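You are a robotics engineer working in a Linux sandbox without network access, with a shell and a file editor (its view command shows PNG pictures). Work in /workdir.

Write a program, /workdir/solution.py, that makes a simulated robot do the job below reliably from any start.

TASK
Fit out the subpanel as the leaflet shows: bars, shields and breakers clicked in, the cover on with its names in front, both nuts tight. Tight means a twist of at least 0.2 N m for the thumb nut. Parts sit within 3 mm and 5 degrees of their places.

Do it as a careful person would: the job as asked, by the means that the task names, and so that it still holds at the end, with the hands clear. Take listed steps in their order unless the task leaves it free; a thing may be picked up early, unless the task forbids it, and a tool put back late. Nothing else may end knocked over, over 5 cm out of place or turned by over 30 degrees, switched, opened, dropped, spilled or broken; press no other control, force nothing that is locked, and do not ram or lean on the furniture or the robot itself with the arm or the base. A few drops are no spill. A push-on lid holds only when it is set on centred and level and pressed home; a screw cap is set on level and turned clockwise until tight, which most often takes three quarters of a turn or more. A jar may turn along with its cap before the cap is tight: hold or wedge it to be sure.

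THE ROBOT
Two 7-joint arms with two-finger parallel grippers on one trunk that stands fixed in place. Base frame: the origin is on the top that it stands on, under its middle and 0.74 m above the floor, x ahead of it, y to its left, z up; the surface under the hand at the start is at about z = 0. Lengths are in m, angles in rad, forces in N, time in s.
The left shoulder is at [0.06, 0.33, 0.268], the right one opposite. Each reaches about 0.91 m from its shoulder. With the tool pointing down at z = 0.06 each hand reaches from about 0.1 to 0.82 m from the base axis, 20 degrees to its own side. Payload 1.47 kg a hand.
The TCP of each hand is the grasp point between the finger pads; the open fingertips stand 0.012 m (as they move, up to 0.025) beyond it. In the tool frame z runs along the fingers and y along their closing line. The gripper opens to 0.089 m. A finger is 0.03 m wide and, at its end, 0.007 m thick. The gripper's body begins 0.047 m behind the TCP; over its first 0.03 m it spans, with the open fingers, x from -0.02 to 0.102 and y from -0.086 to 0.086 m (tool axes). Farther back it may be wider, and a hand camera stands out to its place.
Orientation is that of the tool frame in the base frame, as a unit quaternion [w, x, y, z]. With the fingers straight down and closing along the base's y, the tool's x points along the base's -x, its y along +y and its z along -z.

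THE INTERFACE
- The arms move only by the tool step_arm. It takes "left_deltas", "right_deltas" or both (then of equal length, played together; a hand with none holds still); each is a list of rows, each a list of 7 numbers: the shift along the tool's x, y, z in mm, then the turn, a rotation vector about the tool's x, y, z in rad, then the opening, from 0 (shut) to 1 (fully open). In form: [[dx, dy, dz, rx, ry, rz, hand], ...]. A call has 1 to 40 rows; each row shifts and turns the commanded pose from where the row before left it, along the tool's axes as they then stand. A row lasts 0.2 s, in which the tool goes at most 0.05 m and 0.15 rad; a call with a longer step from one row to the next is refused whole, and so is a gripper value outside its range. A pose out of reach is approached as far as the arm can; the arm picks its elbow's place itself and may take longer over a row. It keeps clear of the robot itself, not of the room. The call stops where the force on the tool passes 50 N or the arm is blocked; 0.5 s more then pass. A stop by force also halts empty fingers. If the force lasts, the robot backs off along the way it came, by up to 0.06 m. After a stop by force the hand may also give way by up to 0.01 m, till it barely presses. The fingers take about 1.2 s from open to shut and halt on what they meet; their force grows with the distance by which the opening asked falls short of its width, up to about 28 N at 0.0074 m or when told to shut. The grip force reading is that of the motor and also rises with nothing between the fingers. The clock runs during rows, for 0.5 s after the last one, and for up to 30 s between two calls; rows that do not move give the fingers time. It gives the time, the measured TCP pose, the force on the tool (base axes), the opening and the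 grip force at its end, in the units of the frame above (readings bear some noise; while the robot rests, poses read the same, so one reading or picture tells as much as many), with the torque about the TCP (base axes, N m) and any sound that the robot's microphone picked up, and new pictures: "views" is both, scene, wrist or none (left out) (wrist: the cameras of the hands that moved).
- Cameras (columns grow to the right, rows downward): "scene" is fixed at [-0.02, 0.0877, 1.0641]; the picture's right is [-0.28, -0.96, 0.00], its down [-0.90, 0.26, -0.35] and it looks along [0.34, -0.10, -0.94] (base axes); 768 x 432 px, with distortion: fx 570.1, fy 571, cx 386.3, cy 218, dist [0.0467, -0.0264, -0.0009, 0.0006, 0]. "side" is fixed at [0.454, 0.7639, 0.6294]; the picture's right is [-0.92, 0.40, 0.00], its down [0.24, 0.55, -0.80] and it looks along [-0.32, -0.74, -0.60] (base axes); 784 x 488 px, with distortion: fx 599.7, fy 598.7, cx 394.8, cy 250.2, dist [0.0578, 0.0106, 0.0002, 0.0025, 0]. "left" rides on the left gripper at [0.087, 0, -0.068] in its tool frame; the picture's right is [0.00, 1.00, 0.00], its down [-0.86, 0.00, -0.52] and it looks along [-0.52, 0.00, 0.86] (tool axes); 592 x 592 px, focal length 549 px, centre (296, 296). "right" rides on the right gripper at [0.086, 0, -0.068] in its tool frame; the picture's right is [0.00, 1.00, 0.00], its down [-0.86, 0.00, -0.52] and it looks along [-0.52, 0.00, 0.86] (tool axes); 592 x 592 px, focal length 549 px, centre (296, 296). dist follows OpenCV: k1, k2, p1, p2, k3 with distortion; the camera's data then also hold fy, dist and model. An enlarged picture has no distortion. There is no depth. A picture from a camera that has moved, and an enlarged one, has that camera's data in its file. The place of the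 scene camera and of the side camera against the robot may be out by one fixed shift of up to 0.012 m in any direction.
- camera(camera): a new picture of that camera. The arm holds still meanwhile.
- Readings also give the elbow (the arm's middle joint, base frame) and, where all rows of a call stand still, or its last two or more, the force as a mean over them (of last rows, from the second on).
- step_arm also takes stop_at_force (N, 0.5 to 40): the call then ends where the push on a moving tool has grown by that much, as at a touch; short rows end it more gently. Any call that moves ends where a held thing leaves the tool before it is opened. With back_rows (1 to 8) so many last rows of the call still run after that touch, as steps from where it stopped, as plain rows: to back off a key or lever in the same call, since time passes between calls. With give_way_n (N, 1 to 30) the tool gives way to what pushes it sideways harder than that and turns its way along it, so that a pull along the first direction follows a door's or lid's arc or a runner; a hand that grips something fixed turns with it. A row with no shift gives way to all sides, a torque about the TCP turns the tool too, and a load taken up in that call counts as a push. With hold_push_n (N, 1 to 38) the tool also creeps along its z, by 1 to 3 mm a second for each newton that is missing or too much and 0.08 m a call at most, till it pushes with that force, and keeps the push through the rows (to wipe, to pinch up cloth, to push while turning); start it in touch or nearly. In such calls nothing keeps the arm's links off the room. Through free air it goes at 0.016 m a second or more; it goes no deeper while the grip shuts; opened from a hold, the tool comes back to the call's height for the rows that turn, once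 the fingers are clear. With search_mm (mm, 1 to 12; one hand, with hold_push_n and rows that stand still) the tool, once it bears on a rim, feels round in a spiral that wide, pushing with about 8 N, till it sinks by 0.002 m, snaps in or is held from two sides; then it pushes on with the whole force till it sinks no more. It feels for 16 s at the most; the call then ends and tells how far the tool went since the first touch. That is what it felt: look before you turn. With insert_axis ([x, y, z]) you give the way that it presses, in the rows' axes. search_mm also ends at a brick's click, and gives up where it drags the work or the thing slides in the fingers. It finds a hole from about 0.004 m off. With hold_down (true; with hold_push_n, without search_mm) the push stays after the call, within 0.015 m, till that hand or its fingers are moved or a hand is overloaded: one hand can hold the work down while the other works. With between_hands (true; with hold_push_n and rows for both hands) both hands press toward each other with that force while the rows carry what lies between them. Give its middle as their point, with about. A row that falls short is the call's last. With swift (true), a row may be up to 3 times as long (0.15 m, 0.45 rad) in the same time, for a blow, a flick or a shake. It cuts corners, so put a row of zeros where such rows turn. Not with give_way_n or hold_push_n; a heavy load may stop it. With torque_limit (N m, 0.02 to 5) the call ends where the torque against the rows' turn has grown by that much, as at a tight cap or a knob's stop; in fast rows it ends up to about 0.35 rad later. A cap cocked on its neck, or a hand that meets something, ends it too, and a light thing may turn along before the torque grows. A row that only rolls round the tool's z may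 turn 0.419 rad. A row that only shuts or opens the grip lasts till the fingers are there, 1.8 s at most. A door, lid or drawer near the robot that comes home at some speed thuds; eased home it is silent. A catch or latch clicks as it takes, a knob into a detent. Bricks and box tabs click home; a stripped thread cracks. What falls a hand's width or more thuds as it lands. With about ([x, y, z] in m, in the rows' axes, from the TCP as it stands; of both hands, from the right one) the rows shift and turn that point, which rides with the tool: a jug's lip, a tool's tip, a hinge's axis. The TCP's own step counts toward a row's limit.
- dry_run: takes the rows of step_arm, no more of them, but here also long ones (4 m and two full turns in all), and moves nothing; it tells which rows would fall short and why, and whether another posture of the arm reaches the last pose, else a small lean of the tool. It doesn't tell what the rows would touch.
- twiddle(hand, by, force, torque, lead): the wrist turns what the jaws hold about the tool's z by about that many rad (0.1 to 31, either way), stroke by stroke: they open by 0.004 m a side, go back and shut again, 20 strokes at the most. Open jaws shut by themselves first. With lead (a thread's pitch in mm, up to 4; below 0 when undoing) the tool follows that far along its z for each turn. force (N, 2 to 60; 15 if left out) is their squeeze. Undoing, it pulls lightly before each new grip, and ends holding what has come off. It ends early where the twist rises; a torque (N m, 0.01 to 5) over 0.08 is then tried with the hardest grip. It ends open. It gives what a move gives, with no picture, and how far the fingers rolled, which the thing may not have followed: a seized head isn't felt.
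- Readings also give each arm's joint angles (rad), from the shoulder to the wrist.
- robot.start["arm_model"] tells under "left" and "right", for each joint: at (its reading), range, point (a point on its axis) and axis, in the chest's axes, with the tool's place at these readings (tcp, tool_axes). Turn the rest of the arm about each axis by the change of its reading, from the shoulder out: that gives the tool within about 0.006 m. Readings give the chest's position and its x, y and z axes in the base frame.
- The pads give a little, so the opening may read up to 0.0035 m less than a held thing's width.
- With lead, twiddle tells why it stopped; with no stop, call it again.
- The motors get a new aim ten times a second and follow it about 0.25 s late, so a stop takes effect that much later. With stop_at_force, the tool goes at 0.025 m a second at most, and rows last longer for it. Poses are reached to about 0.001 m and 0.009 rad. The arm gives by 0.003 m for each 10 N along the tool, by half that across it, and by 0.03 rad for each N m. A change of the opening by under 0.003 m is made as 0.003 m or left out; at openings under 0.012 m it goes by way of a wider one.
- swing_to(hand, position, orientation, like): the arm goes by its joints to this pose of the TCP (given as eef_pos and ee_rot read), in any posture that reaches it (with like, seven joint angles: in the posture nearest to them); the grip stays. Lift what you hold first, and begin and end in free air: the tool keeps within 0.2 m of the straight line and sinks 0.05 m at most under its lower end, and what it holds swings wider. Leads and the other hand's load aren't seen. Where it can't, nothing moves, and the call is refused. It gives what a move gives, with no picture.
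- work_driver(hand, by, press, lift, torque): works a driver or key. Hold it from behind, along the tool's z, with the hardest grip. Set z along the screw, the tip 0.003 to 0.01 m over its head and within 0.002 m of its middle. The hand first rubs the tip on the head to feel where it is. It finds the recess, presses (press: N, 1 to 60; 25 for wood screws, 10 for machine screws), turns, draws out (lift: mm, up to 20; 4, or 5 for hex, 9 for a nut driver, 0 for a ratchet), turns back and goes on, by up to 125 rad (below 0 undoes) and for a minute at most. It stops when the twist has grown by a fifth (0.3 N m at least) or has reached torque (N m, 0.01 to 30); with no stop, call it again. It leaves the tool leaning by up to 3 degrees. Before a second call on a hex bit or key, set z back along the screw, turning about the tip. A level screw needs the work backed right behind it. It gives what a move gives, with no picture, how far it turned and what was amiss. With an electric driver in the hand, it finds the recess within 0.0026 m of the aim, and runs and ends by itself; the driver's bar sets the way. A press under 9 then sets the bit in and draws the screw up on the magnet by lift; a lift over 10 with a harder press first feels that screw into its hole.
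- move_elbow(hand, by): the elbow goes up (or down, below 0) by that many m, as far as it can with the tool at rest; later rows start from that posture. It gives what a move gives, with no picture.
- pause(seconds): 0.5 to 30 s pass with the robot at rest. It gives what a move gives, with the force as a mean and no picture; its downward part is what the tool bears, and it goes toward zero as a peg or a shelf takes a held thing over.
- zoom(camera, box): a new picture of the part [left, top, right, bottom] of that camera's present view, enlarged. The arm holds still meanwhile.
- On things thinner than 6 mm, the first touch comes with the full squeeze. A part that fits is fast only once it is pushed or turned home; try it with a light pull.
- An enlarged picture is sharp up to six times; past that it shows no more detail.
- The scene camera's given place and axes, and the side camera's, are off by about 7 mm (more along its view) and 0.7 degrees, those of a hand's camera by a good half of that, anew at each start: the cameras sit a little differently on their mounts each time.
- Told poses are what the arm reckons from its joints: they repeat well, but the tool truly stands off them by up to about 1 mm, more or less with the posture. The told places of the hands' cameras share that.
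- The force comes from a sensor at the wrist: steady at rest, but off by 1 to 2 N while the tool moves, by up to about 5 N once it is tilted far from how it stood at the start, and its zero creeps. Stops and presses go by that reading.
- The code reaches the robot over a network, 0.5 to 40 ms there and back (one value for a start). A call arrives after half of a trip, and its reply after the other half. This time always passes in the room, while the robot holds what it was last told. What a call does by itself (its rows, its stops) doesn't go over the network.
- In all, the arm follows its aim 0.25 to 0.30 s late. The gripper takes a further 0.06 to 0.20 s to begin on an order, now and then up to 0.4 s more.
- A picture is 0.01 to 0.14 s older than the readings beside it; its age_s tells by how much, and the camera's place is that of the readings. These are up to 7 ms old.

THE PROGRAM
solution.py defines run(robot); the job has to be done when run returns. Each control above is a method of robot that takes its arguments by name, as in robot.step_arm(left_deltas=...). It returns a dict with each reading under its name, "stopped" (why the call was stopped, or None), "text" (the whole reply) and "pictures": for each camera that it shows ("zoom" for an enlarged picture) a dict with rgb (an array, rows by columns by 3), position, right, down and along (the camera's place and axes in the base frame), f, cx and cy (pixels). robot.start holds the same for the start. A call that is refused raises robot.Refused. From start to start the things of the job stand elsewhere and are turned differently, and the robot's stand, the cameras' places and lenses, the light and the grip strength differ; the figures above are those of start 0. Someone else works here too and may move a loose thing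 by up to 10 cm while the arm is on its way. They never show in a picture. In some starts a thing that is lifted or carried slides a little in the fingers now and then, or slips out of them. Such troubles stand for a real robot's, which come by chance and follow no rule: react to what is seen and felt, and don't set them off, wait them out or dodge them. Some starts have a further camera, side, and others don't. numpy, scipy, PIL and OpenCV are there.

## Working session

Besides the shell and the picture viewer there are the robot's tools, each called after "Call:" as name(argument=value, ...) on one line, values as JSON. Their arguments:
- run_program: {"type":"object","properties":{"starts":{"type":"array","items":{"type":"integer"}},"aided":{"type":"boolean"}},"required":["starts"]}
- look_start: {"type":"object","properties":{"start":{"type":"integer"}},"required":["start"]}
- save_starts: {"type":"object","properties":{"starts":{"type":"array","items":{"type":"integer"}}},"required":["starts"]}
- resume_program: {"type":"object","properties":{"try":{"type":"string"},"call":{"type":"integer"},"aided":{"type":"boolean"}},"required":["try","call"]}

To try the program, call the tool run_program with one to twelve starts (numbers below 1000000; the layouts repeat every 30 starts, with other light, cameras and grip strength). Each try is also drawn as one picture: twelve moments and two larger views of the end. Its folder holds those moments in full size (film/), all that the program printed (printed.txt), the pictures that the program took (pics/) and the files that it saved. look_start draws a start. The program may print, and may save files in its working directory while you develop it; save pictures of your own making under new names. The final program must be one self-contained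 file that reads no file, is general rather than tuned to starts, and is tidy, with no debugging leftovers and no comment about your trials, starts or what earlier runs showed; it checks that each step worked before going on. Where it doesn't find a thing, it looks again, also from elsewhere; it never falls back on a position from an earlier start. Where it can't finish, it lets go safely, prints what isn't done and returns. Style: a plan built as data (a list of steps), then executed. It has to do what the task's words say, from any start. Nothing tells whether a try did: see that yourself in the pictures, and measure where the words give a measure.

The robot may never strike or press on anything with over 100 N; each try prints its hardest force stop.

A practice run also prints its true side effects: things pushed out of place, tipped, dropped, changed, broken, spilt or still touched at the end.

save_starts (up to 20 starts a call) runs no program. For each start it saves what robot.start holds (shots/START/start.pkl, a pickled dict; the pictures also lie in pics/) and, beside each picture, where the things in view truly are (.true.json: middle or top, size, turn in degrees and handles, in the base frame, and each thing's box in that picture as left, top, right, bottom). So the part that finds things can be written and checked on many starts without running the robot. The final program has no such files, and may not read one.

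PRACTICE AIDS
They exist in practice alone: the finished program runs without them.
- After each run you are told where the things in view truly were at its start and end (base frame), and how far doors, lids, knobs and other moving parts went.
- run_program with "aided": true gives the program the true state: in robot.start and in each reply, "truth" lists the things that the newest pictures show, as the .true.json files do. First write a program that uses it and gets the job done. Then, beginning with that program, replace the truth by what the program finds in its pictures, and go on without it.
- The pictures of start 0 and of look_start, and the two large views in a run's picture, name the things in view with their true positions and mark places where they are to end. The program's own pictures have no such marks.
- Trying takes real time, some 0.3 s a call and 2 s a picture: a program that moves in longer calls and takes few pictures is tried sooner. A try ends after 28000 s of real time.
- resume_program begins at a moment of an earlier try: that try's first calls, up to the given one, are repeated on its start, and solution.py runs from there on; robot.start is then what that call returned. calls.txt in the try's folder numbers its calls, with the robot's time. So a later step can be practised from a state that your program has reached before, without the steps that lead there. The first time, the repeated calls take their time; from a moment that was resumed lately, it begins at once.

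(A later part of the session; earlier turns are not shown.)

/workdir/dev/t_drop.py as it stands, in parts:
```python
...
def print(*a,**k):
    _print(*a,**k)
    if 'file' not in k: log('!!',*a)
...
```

```bash
cd /workdir; cat src/a_geometry.py src/d_motion.py; cat dev/meas.py
```

```text
"""Fits out the subpanel: bars, shields, breakers, cover and thumb nuts.

Every thing has a solid model that is matched to the pictures of the hand cameras. Lengths
are in mm and angles in rad; a pose is a 4 x 4 matrix, in the base frame unless said otherwise.
"""
import contextlib
import copy
import functools
import itertools
import operator
from collections import namedtuple

import cv2
import numpy as np
from scipy.ndimage import gaussian_filter1d, maximum_filter1d
from scipy.spatial import cKDTree
from scipy.spatial.distance import cdist
from scipy.spatial.transform import Rotation


class Trouble(Exception):
    """A step did not work out."""


class NoWay(Trouble):
    """A hand cannot get to a pose."""


# ---------------------------------------------------------------- geometry

X, Y, Z = np.eye(3)
DEG = np.pi / 180
DOWN = np.diag([-1.0, 1.0, -1.0, 1.0])
norm = np.linalg.norm
inverse = np.linalg.inv
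first = operator.itemgetter(0)


def shift(x=0.0, y=0.0, z=0.0):
    pose = np.eye(4)
    pose[:3, 3] = x, y, z
    return pose


def turn(vector):
    pose = np.eye(4)
    pose[:3, :3] = cv2.Rodrigues(np.array(vector, float))[0]
    return pose


def turn_of(pose):
    return Rotation.from_matrix(pose[..., :3, :3]).as_rotvec()


def apply(pose, points):
    return np.asarray(points, float) @ pose[:3, :3].T + pose[:3, 3]


def nudged(pose, step):
    """The pose shifted by step[:3] and turned about its own origin by step[3:]."""
    origin = pose[:3, 3]
    return shift(*(origin + step[:3])) @ turn(step[3:6]) @ shift(*-origin) @ pose


def step_between(start, goal):
    """The step with which nudged takes start to goal."""
    return np.r_[goal[:3, 3] - start[:3, 3], turn_of(goal @ inverse(start))]


def unit(vectors):
    return vectors / (norm(vectors, axis=-1, keepdims=True) + 1e-12)


def swing(start, goal):
    """The shortest turn, as a vector, that takes one direction to another."""
    axis = np.cross(start, goal)
    return unit(axis) * np.arctan2(norm(axis), start @ goal)


def wrap(angle):
    return (angle + np.pi) % (2 * np.pi) - np.pi


def ramp(value, zero, one):
    return np.clip((value - zero) / (one - zero), 0, 1)


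def lattice(*axes):
    """All combinations of the values along the axes, one to a row."""
    return np.stack(np.meshgrid(*axes), -1).reshape(-1, len(axes)).astype(float)


def spread(low, high, spacing):
    """The middles of equal cells between low and high."""
    count = max(1, int(round((high - low) / spacing)))
    return low + (np.arange(count) + 0.5) * (high - low) / count


# ---------------------------------------------------------------- arms

LENS = shift(86.7, 0, -68.4) @ turn(Y * -31.1 * DEG)
TOOL_GIVE, JOINT_GIVE = (0.15, 0.15, 0.3), 0.85e-6


class Chain:
    """The kinematics of one arm, for many poses at once."""

    def __init__(self, model, chest):
        self.at = np.array(model["at"])
        self.low, self.high = np.array(model["range"]).T
        self.axes = unit(np.array(model["axis"]))
        self.points = (np.array(model["point"]) + chest) * 1000
        self.tool = shift(*(np.array(model["tcp"]) + chest) * 1000)
        self.tool[:3, :3] = Rotation.from_matrix(np.array(model["tool_axes"]).T).as_matrix()
        self.shoulder = self.points[0]
        self.sense = np.sign(self.axes[0, 2])

    def forward(self, joints):
        """The tool's poses and the Jacobians."""
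        link = np.tile(np.eye(4), (len(joints), 1, 1))
        axes, points = [], []
        for axis, point, angles in zip(self.axes, self.points, (joints - self.at).T):
            axes.append(link[:, :3, :3] @ axis)
            points.append(link[:, :3, :3] @ point + link[:, :3, 3])
            hinge = np.tile(np.eye(4), (len(joints), 1, 1))
            hinge[:, :3, :3] = Rotation.from_rotvec(np.outer(angles, axis)).as_matrix()
            hinge[:, :3, 3] = point - hinge[:, :3, :3] @ point
            link = link @ hinge
        tools, axes = link @ self.tool, np.stack(axes, 1)
        levers = tools[:, None, :3, 3] - np.stack(points, 1)
        return tools, np.concatenate([np.cross(axes, levers), axes], 2).transpose(0, 2, 1)

    def bearing(self, tool):
        """The direction from the shoulder to the wrist, seen from above."""
        wrist = apply(tool, (0, 0, -247)) - self.shoulder
        return np.arctan2(wrist[1], wrist[0])

    def attitude(self, tool, roll=0.0):
        """The tool's lean and its heading, wound as the wrist is when rolled by about roll."""
        lean = swing(-Z, tool[:3, 2])
        ahead = -(turn(-lean) @ tool)[:3, 0]
        expected = np.pi + self.bearing(tool) - self.sense * roll
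        return lean, expected + wrap(np.arctan2(ahead[1], ahead[0]) - expected)

    def solve(self, tools):
        """Easy postures for these poses, and how strained they are (infinite out of reach)."""
        tools = np.array(tools)
        joints = np.tile([0.0, -0.3, 0.0, 2.2, 0.0, 1.2, 0.0], (len(tools), 1))
        for row, tool in zip(joints, tools):
            row[0] = self.sense * self.bearing(tool)
            row[6] = self.sense * (np.pi + self.bearing(tool) - self.attitude(tool)[1])
        scale = np.array([1, 1, 1, 250, 250, 250.0])
        ease = np.array([0, 0, 1, 0, 0.4, 0, 0])
        margin = np.array([0.3, 0.5, 0.3, 0.15, 0.3, 0.3, 0.3])
        for _ in range(25):
            reached, jacobians = self.forward(joints)
            miss = np.c_[tools[:, :3, 3] - reached[:, :3, 3],
                         turn_of(tools @ inverse(reached))] * scale
            jacobians = jacobians * scale[:, None]
            over = joints - np.clip(joints, self.low + margin, self.high - margin)
            stiffness = 0.5 + ease + 30 * (over != 0)
            normal = jacobians.transpose(0, 2, 1) @ jacobians + stiffness[:, None] * np.eye(7)
            pull = np.einsum("nij,ni->nj", jacobians, miss) - ease * joints - 30 * over
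            step = np.linalg.solve(normal, pull[..., None])[..., 0]
            joints += step / np.maximum(1, np.abs(step).max(1, keepdims=True) / 0.4)
        strain = (ease * joints ** 2).sum(1) + 2 * ((over / margin) ** 2).sum(1)
        strain += (2 * ramp(joints[:, 3], 1.2, 0.7) ** 2 + ramp(joints[:, 5], 0.25, -0.1)
                   + 0.05 * joints[:, 6] ** 2)
        good = (norm(miss, axis=1) < 1) & (np.abs(over) < 0.75 * margin).all(1)
        return joints, np.where(good & (joints[:, 3] > 0.7), strain, np.inf)


class Arm:
    """One arm with its gripper and camera."""

    def __init__(self, robot, side):
        self.robot, self.side, self.reply = robot, side, robot.start
        self.chain = Chain(robot.start["arm_model"][side], robot.start["chest position"])
        self.asked = self.opening
        self.mount, self.balance = np.eye(4), np.ones(3)
        self.sign = np.sign(self.chain.shoulder[1])
        self.load = self.grip = None
        self.clicked = False
        self.setbacks = []

    def reading(self, name):
        return np.array(self.reply[f"{self.side}_{name}"], float)

    @property
    def pose(self):
        pose = shift(*self.reading("eef_pos") * 1000)
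        pose[:3, :3] = Rotation.from_quat(np.roll(self.reading("ee_rot"), -1)).as_matrix()
        return pose

    @property
    def opening(self):
        return float(self.reading("opening")) * 1000

    @property
    def joints(self):
        return self.reading("joint angles")

    @property
    def solid(self):
        return hand_shape(round(self.opening)), self.pose

    def call(self, control, **arguments):
        """Runs one of the robot's controls; tells why it was stopped, if it was."""
        try:
            self.reply = control(**arguments)
        except self.robot.Refused as refusal:
            return f"refused: {refusal}"
        self.clicked |= any(sound in str(self.reply.get("heard")) for sound in ("snap", "click"))
        return self.reply["stopped"]

    def look(self):
        """A view from the hand at rest, with the camera's place reckoned from the tool's."""
        self.call(self.robot.pause, seconds=0.5)
        picture = self.robot.camera(camera=self.side)["pictures"][self.side]
        position = (self.pose @ LENS)[:3, 3] / 1000
        return View({**picture, "position": position}, self.mount, [self.solid], self.balance)

    def path(self, goals, stride=35.0, twist=0.13):
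        """Poses a row apart through the goals, turning the way that the wrist has room for."""
        poses, joints = [self.pose], self.joints
        lean, heading = self.chain.attitude(poses[0], joints[6] + joints[4] * np.cos(joints[5]))
        for goal in goals:
            origin = poses[-1][:3, 3]
            new_lean, new_heading = self.chain.attitude(goal)
            way = goal[:3, 3] - origin
            if abs(wrap(new_heading - heading)) < 0.3 and norm(way[:2]) < 60:
                new_heading = heading + wrap(new_heading - heading)
            angle = norm(new_lean - lean) + abs(new_heading - heading)
            count = int(max(norm(way) / stride, angle / twist)) + 1
            poses += [shift(*(origin + share * way)) @ turn(lean + share * (new_lean - lean))
                      @ turn(Z * (heading + share * (new_heading - heading))) @ DOWN
                      for share in np.arange(1, count + 1) / count]
            lean, heading = new_lean, new_heading
        return poses

    def rows(self, poses):
        steps = [inverse(start) @ end for start, end in zip(poses, poses[1:])]
        hand = np.clip(self.asked / FULL_OPENING, 0, 1)
        return [np.r_[step[:3, 3], turn_of(step), hand].tolist() for step in steps]

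    def still(self, count):
        return self.rows([np.eye(4)] * (count + 1))

    def play(self, rows, **options):
        for start in range(0, len(rows), 40):
            deltas = {f"{self.side}_deltas": rows[start:start + 40]}
            stopped = self.call(self.robot.step_arm, **deltas, **options)
            if stopped:
                return stopped
        return None

    def move(self, *goals, stride=35.0, **options):
        return self.play(self.rows(self.path(goals, stride)), **options)

    def open_to(self, opening):
        if opening != self.asked:
            self.asked = opening
            self.play(self.still(1))

    def press(self, forces):
        """Presses straight down, ever harder till it clicks, and eases off again.

        The aim allows for how the arm gives.
        """
        axes, levers = self.pose[:3, :3], self.chain.forward(self.joints[None])[1][0, :3]
        way = -unit((axes * TOOL_GIVE @ axes.T + JOINT_GIVE * levers @ levers.T)[2])

        def push(force):
            return self.play(self.still(6), hold_push_n=float(min(-force * way[2], 38)),
                             insert_axis=(way @ axes).tolist())

        for force in forces:
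            if self.clicked or push(force):
                break
        push(1.7)

    def feel_in(self):
        """Feels round in a spiral till the load sinks in."""
        self.play(self.still(10), hold_push_n=10, search_mm=4,
                  insert_axis=(-self.pose[2, :3]).tolist())

    def swing_to(self, goal, joints):
        attitude = np.roll(Rotation.from_matrix(goal[:3, :3]).as_quat(), 1)
        return self.call(self.robot.swing_to, hand=self.side, like=joints.tolist(),
                         position=(goal[:3, 3] / 1000).tolist(), orientation=attitude.tolist())


def viewpoint(target, distance, heading, slant):
    """The tool pose from which the hand camera sees the target, slant off the vertical."""
    return (shift(*target) @ turn(Z * heading) @ turn(Y * -slant) @ DOWN
            @ shift(z=-distance) @ inverse(LENS))


import numpy as np, sys
from sol import SLOTS,SOCKETS,LUGS,STUDS
# per line: start | box x y yaw | cover | neutral | ground | 2 shields x y | 8 breakers x y yaw (30 20 15 15 20 30 20 15) | 2 nuts x y
order=[30,20,15,15,20,30,20,15]
for line in sys.stdin:
    v=[float(a) for a in line.split()]
    if not v: continue
    s,b=v[0],v[1:4]; a=np.radians(b[2]); R=np.array([[np.cos(a),np.sin(a)],[-np.sin(a),np.cos(a)]])
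    loc=lambda p:R@(np.array(p[:2])-b[:2]); d=lambda p,T:min(np.linalg.norm(loc(p)-t) for t in T); ang=lambda y,m:abs((y-b[2]+m/2)%m-m/2)
    c,n,g=v[4:7],v[7:10],v[10:13]; sh=[v[13:15],v[15:17]]; br=[v[17+3*i:20+3*i] for i in range(8)]; nu=[v[41:43],v[43:45]]; assert len(v)==45
    D=[d(c,[(0,0)]),d(n,[SOCKETS['white']]),d(g,[SOCKETS['green']])]+[d(p,LUGS) for p in sh]+[d(p,[(x,0) for x,o in zip(SLOTS,order) if o==k]) for p,k in zip(br,order)]+[d(p,STUDS) for p in nu]
    A=[ang(c[2],360),ang(n[2],180),ang(g[2],180)]+[ang(p[2],360) for p in br]
    print(int(s),'worst mm %.1f'%max(D),'worst deg',max(A))
```

```bash
cd /workdir; cat src/c_vision2.py; cat dev/debug.py dev/t_full.py dev/inject.py dev/ob.py
```

```text
# ---------------------------------------------------------------- the kinds of things

Grip = namedtuple("Grip", "tool width penalty firm")
Kind = namedtuple("Kind", "name shape cues stances twins lookalikes grips pokes pinches",
                  defaults=([np.eye(4)], [], [], [], []))
LEANS = (0, 15, -15, 30, -30, 45, -45)
ABOUT_FACE, UPSIDE_DOWN = turn(Z * np.pi), turn(X * np.pi)


def grips(closing, width, approach, tips, leans=(0,), firm=False):
    """Tool poses in a thing's frame, such that the fingers end level with one of the tips.

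    In a firm grip the fingertips stand on a shoulder of the thing, so they can press it home.
    """
    found = []
    for (rank, tip), lean, sign in itertools.product(enumerate(tips), leans, (1, -1)):
        tool, angle = shift(*tip), sign * lean * DEG
        tool[:3, :3] = np.stack([sign * np.cross(closing, approach), sign * closing, approach], 1)
        corner = -np.sign(angle) * 15
        tool = (tool @ shift(corner * np.cos(2 * angle)) @ turn(Y * angle)
                @ shift(-corner, 0, -tip_reach(width)))
        found.append(Grip(tool, width, 0.1 * rank + abs(angle) + 1.5 * (not firm), firm))
    return found


def spare_grips(kind):
    """Grips from all sides and with the pads' corners, for a thing that lies in a tight spot."""
    for (closing, width, centre), angle in itertools.product(kind.pinches, range(0, 360, 15)):
        approach = turn(closing * angle * DEG)[:3, :3] @ np.roll(closing, 1)
        for aside, bite in itertools.product((0, -11, 11), (8, 3)):
            tip = centre + bite * approach + aside * np.cross(closing, approach)
            for grip in grips(closing, width, approach, [tip]):
                yield grip._replace(penalty=3 + (abs(aside) - bite) / 20)


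def uprightness(kind, grip):
    """How upright, from -1 to 1, a thing can be put down with hand and camera off the table."""
    tools = np.array(kind.stances)[:, None] @ kind.twins @ grip.tool
    possible = ((tools[..., 2, 2] < -0.45) & (tools[..., 2, 0] > -0.6)).any(1)
    return np.array(kind.stances)[possible, 2, 2].max(initial=-1)


def twins(count):
    """The turns about its z that leave a thing as it was."""
    return [turn(Z * 2 * np.pi * i / count) for i in range(count)]


def stances(*tilts):
    """The ways in which a thing comes to rest, from their turns in degrees."""
    return [turn(tilt * DEG) for tilt in tilts]


def bar_kind(name, colour, cues):
    shape = bar_shape(colour)
    holds = (grips(Y, 8, -Z, [(0, 0, 13.2)], (0, 10, -10, 20, -20), firm=True)
             + grips(X, 70, -Z, [(0, 0, 2.5)], LEANS))
    for sign in (1, -1):
        holds += grips(X, 70, sign * Y, [(0, sign * 3, 6)], LEANS)
        holds += grips(Z, 21, sign * Y, [(x, sign * 3, 10.5) for x in (0, 18, -18)], LEANS)
    pinches = [(X, 70, (0, 0, 6))] + [(closing, width, (x, 0, z)) for x in (0, -27, 27)
                                      for closing, width, z in ((Y, 11, 8), (Z, 21, 10.5))]
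    return Kind(name, shape, cues, stances(0 * X, 90 * X), twins(2), [], holds,
                grips(Y, 0, -Z, [(0, 0, 21)]), pinches)


def breaker_kind(name, colour):
    shape = breaker_shape(colour)
    holds = (grips(X, 46, -Z, [(0, -7.5, 42), (0, 7.5, 42)], firm=True)
             + grips(Y, 25, -Z, [(0, 0, 26)], LEANS))
    for sign in (1, -1):
        holds += grips(X, 76, sign * Y, [(0, sign * 7, z) for z in (20, 8, 36)], LEANS)
        holds += grips(Z, 52, sign * Y, [(-15, sign * 7, 26)], LEANS[:3])
        holds += grips(Y, 25, sign * X, [(-sign * 14, 0, 21)], LEANS[:3])
    pinches = [(X, 76, (0, 0, 14)), (X, 76, (0, 0, 32)), (Z, 52, (-15, 0, 26))]
    pinches += [(Y, 25, at) for at in ((0, 0, 14), (0, 0, 40), (-26, 0, 24), (26, 0, 24))]
    return Kind(name, shape, [Cue(colour, [colour], 0.7), Cue("dark", ["black"], 0.3)],
                stances(0 * X, 90 * X, -90 * X, 90 * Y, -90 * Y), twins(1), [ABOUT_FACE], holds,
                grips(X, 0, -Z, [(-7, -6, 52), (-7, 6, 52)]), pinches)


def round_kind(name, shape, cues):
    width, height = 2 * shape.prisms[0].offsets[0], max(prism.high for prism in shape.prisms)
    holds = (grips(Y, width, -Z, [(0, 0, 4)], (0, 12, -12, 24, -24, 36, -36))[::2]
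             + grips(Y, width, Z, [(3, 0, shape.high[2] - 3)], LEANS[:5])[::2]
             + grips(Y, width, X, [(width / 2 - 3, 0, 16)], (*LEANS[:5], 60, -60)))
    return Kind(name, shape, cues, stances(0 * X, 90 * X, 180 * X), twins(24),
                [shift(z=height) @ UPSIDE_DOWN], holds, grips(Y, 0, -Z, [(0, 0, height)])[:1],
                [(Y, width, (0, 0, 10)), (Z, height, (0, 0, height / 2))])


LEAFLET = Kind("leaflet", LEAFLET_SHAPE, [Cue("paper", ["paper"], 1.0)], stances(59.3 * X))
BOX = Kind("box", BOX_SHAPE,
           [Cue("foreign", ["grey", "black", "green", "red", "blue", "metal"], 0.4),
            Cue("green", ["green"], 0.3), Cue("bright", ["copper", "white"], 0.3)], stances(0 * X))
COVER = Kind("cover", COVER_SHAPE,
             [Cue("grey", ["grey", "black", "white"], 0.5), Cue("brass", ["yellow"], 0.3),
              Cue("white", ["white"], 0.2)], stances(0 * X),
             grips=grips(Y, 8, -Z, [(0, 60, 5.5), (0, -60, 5.5)], firm=True))
SHIELD = round_kind("lug shield", SHIELD_SHAPE, [Cue("yellow", ["yellow", "bore"], 1.0)])
NUT = round_kind("thumb nut", NUT_SHAPE,
                 [Cue("dark", ["black"], 0.35), Cue("black", ["black"], 0.45),
                  Cue("brass", ["brass"], 0.3)])
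NEUTRAL_BAR = bar_kind("neutral bar", "white",
                       [Cue("white", PALE, 0.5), Cue("grey", PALE, 0.5), Cue("green", PALE, -1.0)])
GROUND_BAR = bar_kind("ground bar", "green",
                      [Cue("green", ["green"], 0.75), Cue("grey", ["metal"], 0.25)])
BREAKERS = {colour: breaker_kind(f"{amps} A breaker", colour)
            for amps, colour in ((15, "blue"), (20, "red"), (30, "green"))}


# ---------------------------------------------------------------- finding things

Match = namedtuple("Match", "pose colour support")
Sighting = namedtuple("Sighting", "certainty pose")
FAR = 2000.0
SOURCES = {"red": ["red", "copper"], "green": ["green"], "blue": ["blue"], "white": PALE,
           "yellow": ["yellow", "bore"], "brass": ["brass", "yellow", "copper"], "black": ["black"]}


def merit(match):
    return match.colour + match.support


def present(match):
    return match.support + 0.4 * match.colour > 0.6


def examine(views, kind, pose, doubt, screens):
    """Fits a thing's pose to some views and rates the match."""
    found = fit(views, kind.shape, pose, doubt, screens)
    colours = [colour_score(view, kind.shape, found.pose, kind.cues, screens) for view in views]
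    shares = [view.shows(kind.shape, found.pose, screens) + 1e-3 for view in views]
    return Match(found.pose, float(np.average(colours, weights=shares)), found.support)


class Clues:
    """What a view tells of where a kind of thing lies, leaving out what known solids explain."""

    def __init__(self, view, kind, solids):
        self.view, self.shape = view, kind.shape
        columns, rows = (np.arange(2, length, 4) for length in view.size)
        reach, colours = view.cast(view.rays(lattice(columns, rows)), solids, 0.0)

        def picture(cells):
            return cv2.resize(cv2.dilate(np.float32(cells).reshape(len(rows), -1), None),
                              view.size.tolist(), interpolation=cv2.INTER_NEAREST)

        self.depth = picture(np.minimum(reach, FAR))
        self.gains = []
        for cue in kind.cues:
            known = np.isin(colours, [*SOURCES.get(cue.look, set(colours) - {""}), "paper", "ink"])
            gain = np.float32(view.likeness[cue.look]) / 255 - 0.4 * (cue.weight > 0)
            self.gains.append(cue.weight * np.minimum(gain, 1 - picture(known)))
        self.bearers = [np.isin(kind.shape.patches[2], cue.colours) for cue in kind.cues]
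        self.pale = np.isin(kind.shape.patches[2], PALE)
        self.size = kind.shape.radius * view.scale(view.at_height(view.size / 2, 30)[0])
        self.ridges, self.lines = view.ridges(solids), None

    def place(self, poses, points):
        """For each pose and point: the number of its pixel, whether it is in sight, and where."""
        local = (np.float32(inverse(self.view.pose) @ poses)[:, :3]
                 @ np.float32(np.c_[points, np.ones(len(points))].T))
        depth, (width, height) = np.maximum(local[:, 2], 1), self.view.size.tolist()
        u, v = (local[:, i] / depth * float(self.view.focal[i]) + float(self.view.centre[i] + 0.5)
                for i in (0, 1))
        framed = (u > 1) & (u < width - 1) & (v > 1) & (v < height - 1)
        number = (v.astype(np.int32) * width + u.astype(np.int32)) * framed
        return number, framed & (depth < self.depth.ravel()[number] + 4), np.array([u, v])

    def votes(self, points):
        """How much each point looks like the thing's middle, and whether it is in sight."""
        look = sum(gain.clip(0) for gain in self.gains) * np.where(self.depth < FAR, 0.5, 1)
        look = cv2.resize(look, None, fx=0.25, fy=0.25, interpolation=cv2.INTER_AREA)
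        blobs = cv2.GaussianBlur(look, (0, 0), self.size / 12, borderType=cv2.BORDER_CONSTANT)
        blobs -= 0.7 * cv2.GaussianBlur(blobs, (0, 0), self.size / 4)
        blobs = cv2.resize(blobs.clip(0) ** 0.5, self.view.size.tolist())
        (number,), (seen,), _ = self.place(np.eye(4)[None], points)
        return blobs.ravel()[number] * seen, seen

    def focus(self, share):
        """Blurs the edges to suit poses that are off by this share of the thing's size."""
        blur = float(np.clip(0.4 * share * self.size, 1.2, 6))
        self.lines = np.array([cv2.GaussianBlur(ridge, (0, 0), blur).ravel() * 2.5 * blur
                               for ridge in self.ridges]).clip(0, 0.8) - 0.2

    def rate(self, poses):
        """How well the colours and the edges agree with each of many poses."""
        eyes = np.float32((inverse(poses) @ self.view.pose)[:, :3, 3])

        def facing(points, normals):
            return eyes @ np.float32(normals.T) - np.float32((points * normals).sum(1))

        points, normals, _ = self.shape.patches
        number, seen, _ = self.place(poses, points)
        areas = facing(points, normals).clip(0) * seen
        areas[:, self.pale] *= np.maximum(poses[:, 2, :3] @ normals[self.pale].T, 0.1)
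        colour = sum((gain.ravel()[number[:, on]] * areas[:, on]).sum(1)
                     for gain, on in zip(self.gains, self.bearers))
        edges = self.shape.edges[::len(self.shape.edges) // 200 + 1]
        number, seen, pixels = self.place(poses, edges[:, :3])
        du, dv = self.place(poses, edges[:, :3] + edges[:, 3:6])[2] - pixels
        way = np.rint(np.arctan2(dv, du) * (8 / np.pi)).astype(np.int32) % 8
        one, other = (facing(edges[:, :3], edges[:, i:i + 3]) > 0 for i in (6, 9))
        seen &= np.where(edges[:, 12] > 0, one ^ other, one | other)
        return (12 * colour / norm(eyes - self.shape.middle, axis=1) / len(points),
                (self.lines[way, number] * seen).sum(1) / (0.6 * (edges[:, 12] == 0).sum()))


def leads(clues, kind):
    """The places where the views agree on the most of a thing's looks, the best first."""
    height = np.ptp(apply(kind.stances[0], kind.shape.skin)[:, 2]) / 2
    points = lattice(range(-40, 640, 8), range(-760, 760, 8), height + np.arange(-4, 80, 8))
    votes, voters = np.sum([clue.votes(points) for clue in clues], axis=0)
    votes /= voters + 0.5
    while votes.max() > 0.04:
        best = points[votes.argmax()]
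        yield best
        votes[norm((points - best) * (1, 1, 0.3), axis=1) < kind.shape.radius] = 0


def scatter(shape, poses, shifts, turns, level):
    """The poses shifted, and turned about the shape's own axes or, if level, about the vertical."""
    if level:
        turns = poses[:, 2, :3] * (poses[:, 2, :3] * turns).sum(1, keepdims=True)
    moved = poses.copy()
    moved[:, :3, :3] = poses[:, :3, :3] @ Rotation.from_rotvec(turns).as_matrix()
    moved[:, :3, 3] += (poses - moved)[:, :3, :3] @ shape.middle + shifts
    return moved


def fittest(kind, poses, scores, count):
    """The best poses that differ from one another."""
    corners = lattice(*zip(kind.shape.low, kind.shape.high))
    marks = np.array([apply(twin, corners) for twin in kind.twins])
    places = (poses[:, None, :3, 3] + corners @ poses[:, :3, :3].transpose(0, 2, 1)).reshape(-1, 24)
    chosen = []
    for _ in range(count):
        chosen.append(poses[scores.argmax()])
        apart = cdist(places, apply(chosen[-1], marks).reshape(-1, 24)).min(1)
        scores = scores - 10 * (apart < 0.55 * kind.shape.radius)
    return np.array(chosen)


def evolve(clues, kind, spot, level, draw):
    """Breeds poses of a thing near a spot, with ever smaller changes, to match the clues."""
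    shape, count = kind.shape, 4000
    poses = np.array([turn(Z * heading) @ stance @ shift(*-shape.middle) for heading, stance
                      in zip(draw.uniform(-np.pi, np.pi, count), itertools.cycle(kind.stances))])
    poses = scatter(shape, shift(*spot) @ poses,
                    draw.normal(size=(count, 3)) * (shape.radius / 4, shape.radius / 4, 10),
                    draw.normal(size=(count, 3)) * draw.choice([0.2, 0.6], (count, 1)), level)
    slender = shape.radius / norm((shape.high - shape.middle) * (1 - np.eye(3)), axis=1)
    for share, keep in ((0.14, 40), (0.1, 30), (0.07, 24), (0.05, 16), (0.035, 10), (0.02, 4)):
        for clue in clues:
            clue.focus(share)
        for _ in range(2):
            lowest = (poses[:, 2, :3] @ shape.skin[::5].T).min(1) + poses[:, 2, 3]
            scores = np.mean([sum(clue.rate(poses)) for clue in clues], axis=0)
            parents = fittest(kind, poses, scores - ramp(lowest, -4, -40), keep)
            shifts, turns = draw.normal(size=(2, 720, 3)) * draw.uniform(0.3, 1.3, (720, 1)) * share
            poses = np.vstack([parents, scatter(shape, parents.repeat(720 // keep, 0),
                                                shifts * shape.radius * (0.5, 0.5, 1),
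                                                turns * slender, level)])
    return parents


def plausibility(points, solids):
    """1 for a thing that rests on something; less for one that floats or is sunk in a solid."""
    gaps = np.concatenate([points[:, 2].clip(BOARD) - BOARD]
                          + [shape.near(pose, points, 30)[1] for shape, pose in solids])
    return ramp((gaps < -2).sum() / len(points), 0.4, 0.03) * (1 - 0.2 * ramp(gaps.min(), 10, 25))


def sightings(views, kind, solids, spot=None):
    """The best match for a kind of thing at a spot, or at each of the most likely ones."""
    clues, draw = [Clues(view, kind, solids) for view in views], np.random.default_rng(0)
    for lead in itertools.islice(leads(clues, kind), 5) if spot is None else [spot]:
        level, tilted = (
            max((examine(views, kind, pose, slack(1.5, 2, tilt, 60 / kind.shape.radius), solids)
                 for pose in evolve(clues, kind, lead, tilt < 0.3, draw)), key=merit)
            for tilt in (0.2, 0.3 + 70 / kind.shape.radius))
        pose, colour, support = tilted if merit(tilted) > merit(level) + 0.12 else level
        unexplained = np.mean([np.dot((1.4, 2.8), clue.rate(pose[None])) for clue in clues])
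        yield Sighting(np.cbrt(np.clip([colour, support, unexplained], 0, 1).prod())
                       * plausibility(apply(pose, kind.shape.skin), solids), pose)


def read_order(view, leaflet):
    """The breakers in the leaflet's picture from above, left to right; None if unclear."""
    patches = (lattice(TOP_VIEW[0] + TOP_VIEW_SCALE * np.array(SLOTS), TOP_VIEW[1] - 5, 0)[:, None]
               + lattice((-3, 0, 3), (-2, 0, 2), 0))
    readings = [np.array([view.sample(colour, view.project(apply(leaflet, patches + off))).mean(1)
                          for colour in BREAKERS])
                for off in lattice(range(-10, 9), range(-9, 10, 3), 0)]
    best = max(readings, key=lambda reading: reading.max(0).sum())
    runner_up, winner = np.sort(best, axis=0)[1:]
    if (winner - runner_up).min() < 0.3:
        return None
    return [list(BREAKERS.values())[i] for i in best.argmax(0)]


def find_cloth(views, solids):
    """Points that look like the wiping cloth in every view that shows them."""
    points = lattice(range(100, 700, 10), range(-700, 700, 10), range(10, 130, 10))
    votes = np.zeros(len(points))
    for view in views:
        pixels = view.project(points)
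        orange = view.frames(pixels) & (view.sample("orange", pixels) > 0.4)
        votes[orange] += np.isinf(view.cast(points[orange] - view.eye, solids, 5.0)[0])
    points = points[votes >= 2]
    for view in views:
        orange = np.max([view.sample("orange", view.project(points) + off)
                         for off in lattice((-2, 2), (-2, 2))], axis=0) > 0.2
        points = points[orange | ~view.sees(points, solids)]
    return points




# ---- development harness
import pickle as _pk, time as _tm, traceback as _tb
np.set_printoptions(precision=2, suppress=True, linewidth=200)
_LOG = []
def log(*a):
    with open('log.txt', 'a') as f: print(*a, file=f)
def fmt(p): return f"{p[:3,3].round(1)} r{(turn_of(p)/DEG).round(1)}"
def fstep(s): return f"{s[:3].round(2)} {(s[3:]/DEG).round(2)}"
class Spy:
    def __init__(s, r): s._r = r; s.start = r.start; s.Refused = r.Refused; s.n = 0; s.truth = r.start.get('truth')
    def __getattr__(s, name):
        fn = getattr(s._r, name)
        def call(**kw):
            s.n += 1
            try: r = fn(**kw)
            except s.Refused as e:
                log(f'  #{s.n} {name} REFUSED', e); raise
            if r.get('truth'): s.truth = r['truth']
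            opt = {k: v for k, v in kw.items() if 'deltas' not in k and k not in ('position', 'orientation', 'like', 'insert_axis')}
            side = kw.get('hand') or ('left' if 'left_deltas' in kw else 'right')
            extra = {k: str(v).split('; the commanded')[0].replace('the force on the tool changed by as much as was asked','touch') for k, v in r.items() if v and not k.startswith(('left_', 'right_', 'chest')) and 'joints allow' not in k and 'stopped in' not in k and k not in ('text', 'truth', 'pictures', 'time_s', 'taken')}
            if side + '_eef_pos' in r:
                log(f"  #{s.n} {name[:5]} {side[0]} t{r['time_s']} p{(np.array(r[side+'_eef_pos'])*1000).round(1)} F{r[side+'_force']} M{r[side+'_torque']} o{r[side+'_opening']*1000:.1f}/{r[side+'_finger_force']} q{np.array(r[side+'_joint angles'])}", opt or '', extra or '')
            else: log(f'  #{s.n} {name}', opt or '', extra or '')
            for p in r.get('pictures', {}).values(): p['call'] = s.n
            return r
        return call
NAMES={'subpanel box':'box','panel cover':'cover','lug shield':'lug shield','thumb nut':'thumb nut','neutral bar':'neutral bar','ground bar':'ground bar','fifteen amp breaker':'15 A breaker','twenty amp breaker':'20 A breaker','thirty amp breaker':'30 A breaker'}
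OBS=[]; _W=[]
_print=print
def print(*a,**k):
    _print(*a,**k)
    if 'file' not in k: log('!!',*a)
def terr(name,shape,pose):
    T=[t for t in (_W[0].robot.truth or []) if NAMES.get(t['name'])==name]; c=apply(pose,shape.middle)
    if not T: return ''
    t=min(T,key=lambda t:norm(np.array(t['centre'])*1000-c)); return f"ERR {(c-np.array(t['centre'])*1000).round(1)} tilt {t['tilt']}/{np.arccos(np.clip(pose[2,2],-1,1))/DEG:.0f}"
def wrap_(cls,name,before=None,after=None):
    fn=getattr(cls,name)
    def w(self,*a,**k):
        t0=_tm.process_time(); x=before(self,*a,**k) if before else None
        r=fn(self,*a,**k)
        if after: after(self,r,x,_tm.process_time()-t0,*a,**k)
        return r
    setattr(cls,name,w)
def _lk(s,v,x,t): v.call=s.robot.n; v.hand=[(a.opening,a.pose) for a in _W[0].arms]; OBS.append(dict(call=v.call,side=s.side,mount=s.mount,balance=s.balance,hand=v.hand,things=[(t.kind.name,t.pose,t.lost) for t in _W[0].bench.things],done=list(_DONE))); _pk.dump(OBS,open('obs.pkl','wb'))
_DONE=[]; _V=[0]
wrap_(Arm,'look',after=_lk)
wrap_(Thing,'attach',lambda s,p,seat:_DONE.append((p.kind.name,seat)))
wrap_(Mover,'__init__',after=lambda s,*a:_W.append(s))
wrap_(Fitter,'carry_out',lambda s,step:log('==',step.title,f'cpu {_tm.process_time():.0f}'))
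_examine=examine
def examine(views,kind,pose,doubt,screens):
    r=_examine(views,kind,pose,doubt,screens)
    if not _V[0]: log('   fit',kind.name,fstep(step_between(pose,r.pose)),f'{r.colour:.2f}/{r.support:.2f}',terr(kind.name,kind.shape,r.pose))
    return r
_sightings=sightings
def sightings(views,kind,solids,spot=None):
    g=_sightings(views,kind,solids,spot)
    while True:
        _V[0]+=1; q=next(g,None)
        if q: m=_examine(views,kind,q.pose,slack(.1,.1,.1,.1),solids)
        _V[0]-=1
        if q is None: return
        log('   seen',kind.name,[v.call for v in views],f'{q.certainty:.2f} {m.colour:.2f}/{m.support:.2f}',apply(q.pose,kind.shape.middle).round().astype(int),terr(kind.name,kind.shape,q.pose))
        yield q
wrap_(Mover,'locate',after=lambda s,r,x,t,v,q:log('   found' if not q.lost else '   still lost',q.kind.name,q.middle.round(1),terr(q.kind.name,q.shape,q.pose)))
wrap_(Bench,'verify',lambda s,v:[t for t in s.things if not t.lost],lambda s,r,x,t,v:[log('   missing',q.kind.name) for q in x if q.lost])
wrap_(Handler,'take',lambda s,arm,th,g,tool:log('  take',arm.side,th.kind.name,th.middle.round(),'w',g.width,'dir',g.tool[:3,2].round(2),f'cpu {_tm.process_time():.0f}'))
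wrap_(Handler,'hand_over',lambda s,g,t,p:log('  hand_over',fmt(p)))
wrap_(Handler,'set_down',lambda s,*a:log('  set_down'))
wrap_(Mover,'survey',after=lambda s,r,x,t:log('survey',f'{t:.0f}s',[k.name[:2] for k in r],[fmt(a.mount) for a in s.arms]))
_run=run
def run(robot):
    try: _run(Spy(robot))
    except Exception: log(_tb.format_exc()); raise

DROP=%s
_rng=np.random.default_rng(); _clock=[None]
def _due(arm,dt):
    """share of this move after which to drop, or None"""
    if not arm.load or all(a.load for a in _W[0].arms) or arm.asked: return None
    if _clock[0] is None: return None
    _clock[0]-=dt
    if _clock[0]>0: return None
    if arm.load.kind is SHIELD and dt<2 and _W[0].bench.in_box(arm.load): return None
    share=1+_clock[0]/dt; _clock[0]=None; return share
def _drop(arm):
    w=min(1,(arm.opening+6)/FULL_OPENING); v=_rng.normal(size=3)*(2,2,0)*(arm.pose[2,3]>110)
    log('  DROP',arm.load.kind.name,apply(arm.pose@inverse(arm.grip.tool),arm.load.shape.middle).round())
    _play(arm,[[*v,0,0,0,w]]*3); _play(arm,[[0,0,0,0,0,0,0]]*2)
    return 'injected drop'
_play=Arm.play
def play(self,rows,**o):
    if 'hold_push_n' in o or len(rows)<2: return _play(self,rows,**o)
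    share=_due(self,0.2*len(rows)*(0.3 if 'stop_at_force' in o else 1))
    if share is None: return _play(self,rows,**o)
    return _play(self,rows[:int(share*len(rows))+1],**o) or _drop(self)
Arm.play=play
_swing=Arm.swing_to
def swing_to(self,goal,joints):
    share=_due(self,3)
    if share is None: return _swing(self,goal,joints)
    q=self.joints+share*(joints-self.joints); _swing(self,self.chain.forward(q[None])[0][0],q)
    return _drop(self)
Arm.swing_to=swing_to
wrap_(Fitter,'carry_out',lambda s,step:_clock.__setitem__(0,_rng.uniform(1.0,2.2) if step.kind.name in (SHIELD.name,NUT.name) else _rng.uniform(0.3,6.5) if _rng.random()<DROP else None))
from vt import *
import re
KINDS={k.name:k for k in (LEAFLET,BOX,COVER,SHIELD,NUT,NEUTRAL_BAR,GROUND_BAR,*BREAKERS.values())}
def files(run):
    d=glob.glob(f'/workdir/runs/{run}*')[0]
    calls=[int(m) for m in re.findall(r'#(\d+) (?:camera|zoom)',open(d+'/log.txt').read())]
    return d,dict(zip(calls,[f for f in sorted(glob.glob(d+'/pics/*.png'),key=lambda f:int(f.split('/')[-1].split('_')[0])) if '/000_' not in f]))
def load(run,calls=None):
    d,F=files(run); out={}
    for o in pickle.load(open(d+'/obs.pkl','rb')):
        if (calls and o['call'] not in calls) or o['call'] not in F: continue
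        op,p=o['hand'][o['side']=='right']
        v=View(dict(geo.pic(F[o['call']]),position=(p@LENS)[:3,3]/1000),o['mount'],[(hand_shape(round(op)),p)],o.get('balance',1.0)); v.call=o['call']; v.o=o; v.tool=p
        v.things=[]
        for n,pose,lost in o['things']:
            t=Thing(KINDS[n],pose); t.lost=lost; v.things.append(t)
        for n,seat in o['done']: v.things[0].attach(Thing(KINDS[n],seat),seat)
        out[v.call]=v
    return out
def show(run,calls,out='/tmp/m.png',cols=3,size=None):
    d,F=files(run); ims=[cv2.imread(F[c]) for c in calls]
    if size: ims=[cv2.resize(i,(size,size),interpolation=cv2.INTER_AREA) for i in ims]
    for im,c in zip(ims,calls): cv2.putText(im,str(c),(5,20),0,0.7,(0,0,255),2)
    while len(ims)%cols: ims.append(0*ims[0])
    cv2.imwrite(out,np.vstack([np.hstack(ims[i:i+cols]) for i in range(0,len(ims),cols)]))
if __name__=='__main__':
    c=[int(a) for a in sys.argv[2:]]; show(sys.argv[1],c,cols=min(3,len(c)))
```

```bash
cd /workdir; python3 - <<'E'
from PIL import Image
import glob
fs=sorted(glob.glob('runs/038_start264330/pics/5[2-6]*_right.png'))
print(fs)
fs=fs[:12]
W=Image.new('RGB',(4*400,3*400))
for i,f in enumerate(fs): W.paste(Image.open(f).resize((400,400)),((i%4)*400,(i//4)*400))
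W.save('/tmp/m.png')
E
```

```text
['runs/038_start264330/pics/537_right.png', 'runs/038_start264330/pics/540_right.png', 'runs/038_start264330/pics/551_right.png', 'runs/038_start264330/pics/554_right.png', 'runs/038_start264330/pics/557_right.png', 'runs/038_start264330/pics/560_right.png', 'runs/038_start264330/pics/563_right.png', 'runs/038_start264330/pics/567_right.png']
```

View /tmp/m.png

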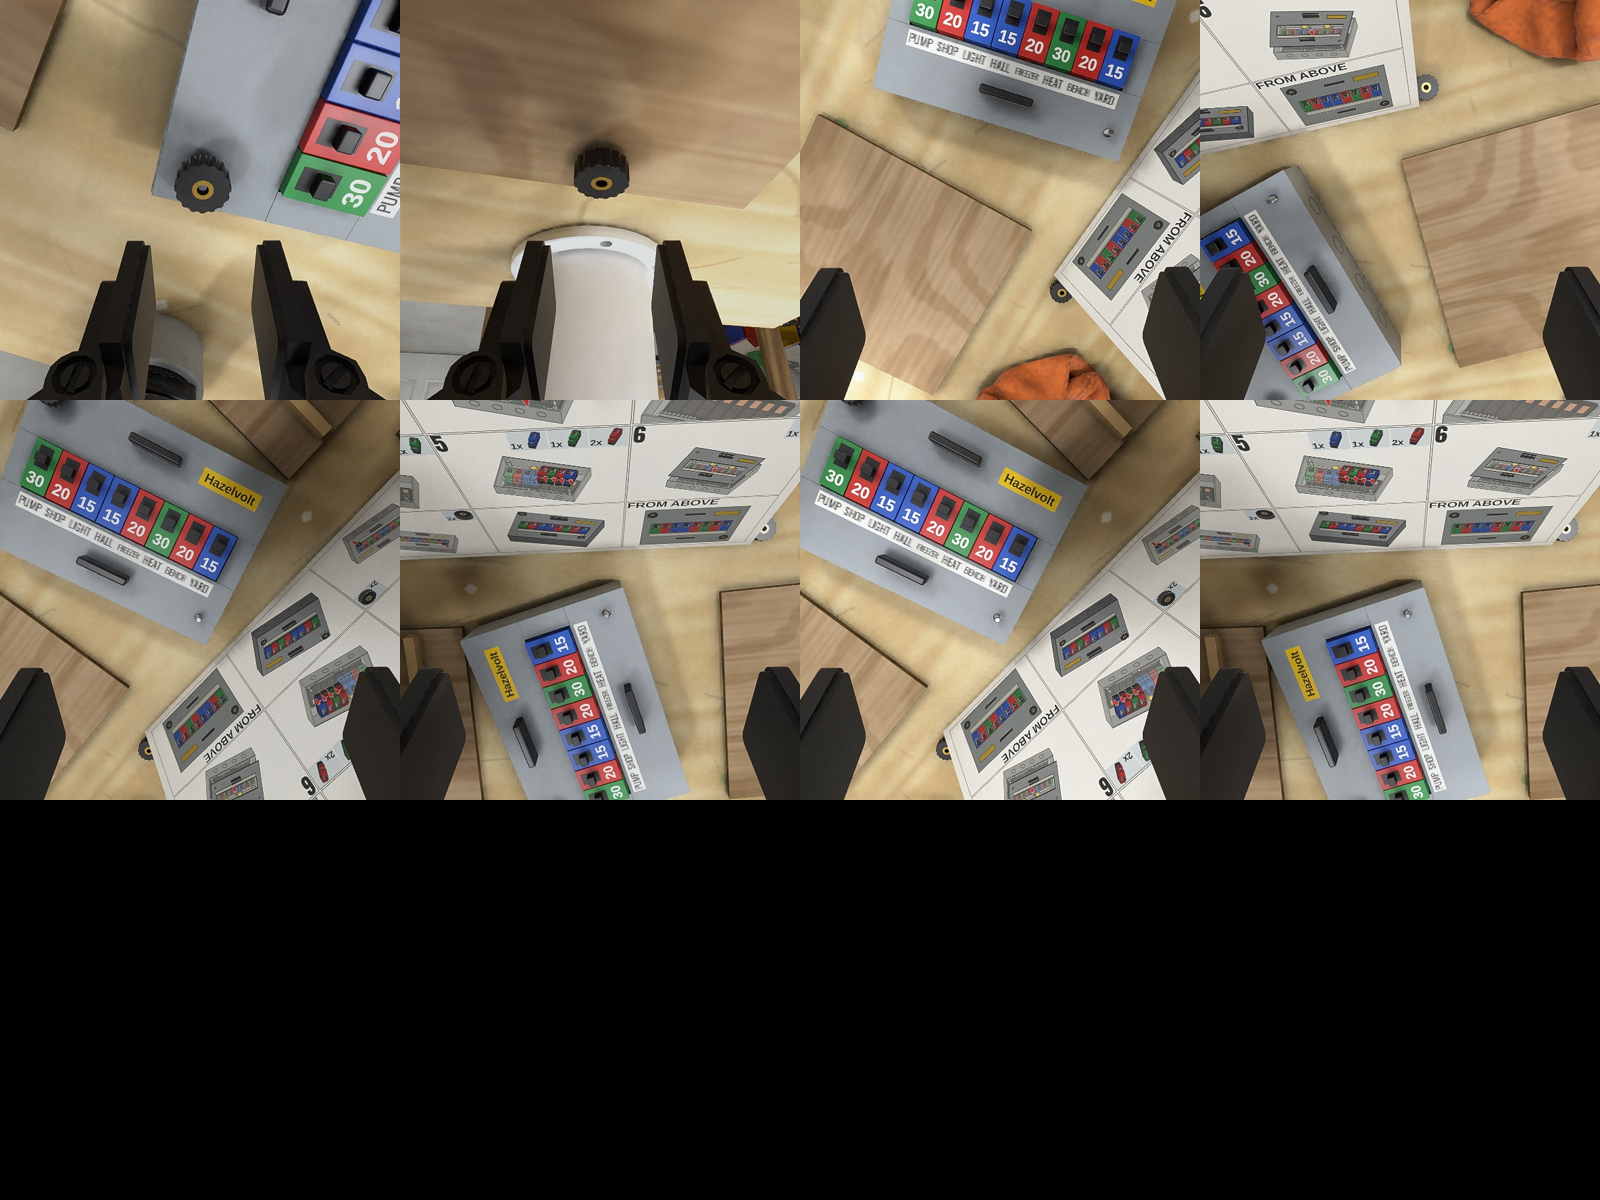

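Call:
save_starts(starts=[264330])

```text
shots/264330: start.pkl, pics/000_scene.true.json, pics/000_right.true.json, pics/000_left.true.json, pics/000_side.true.json
```

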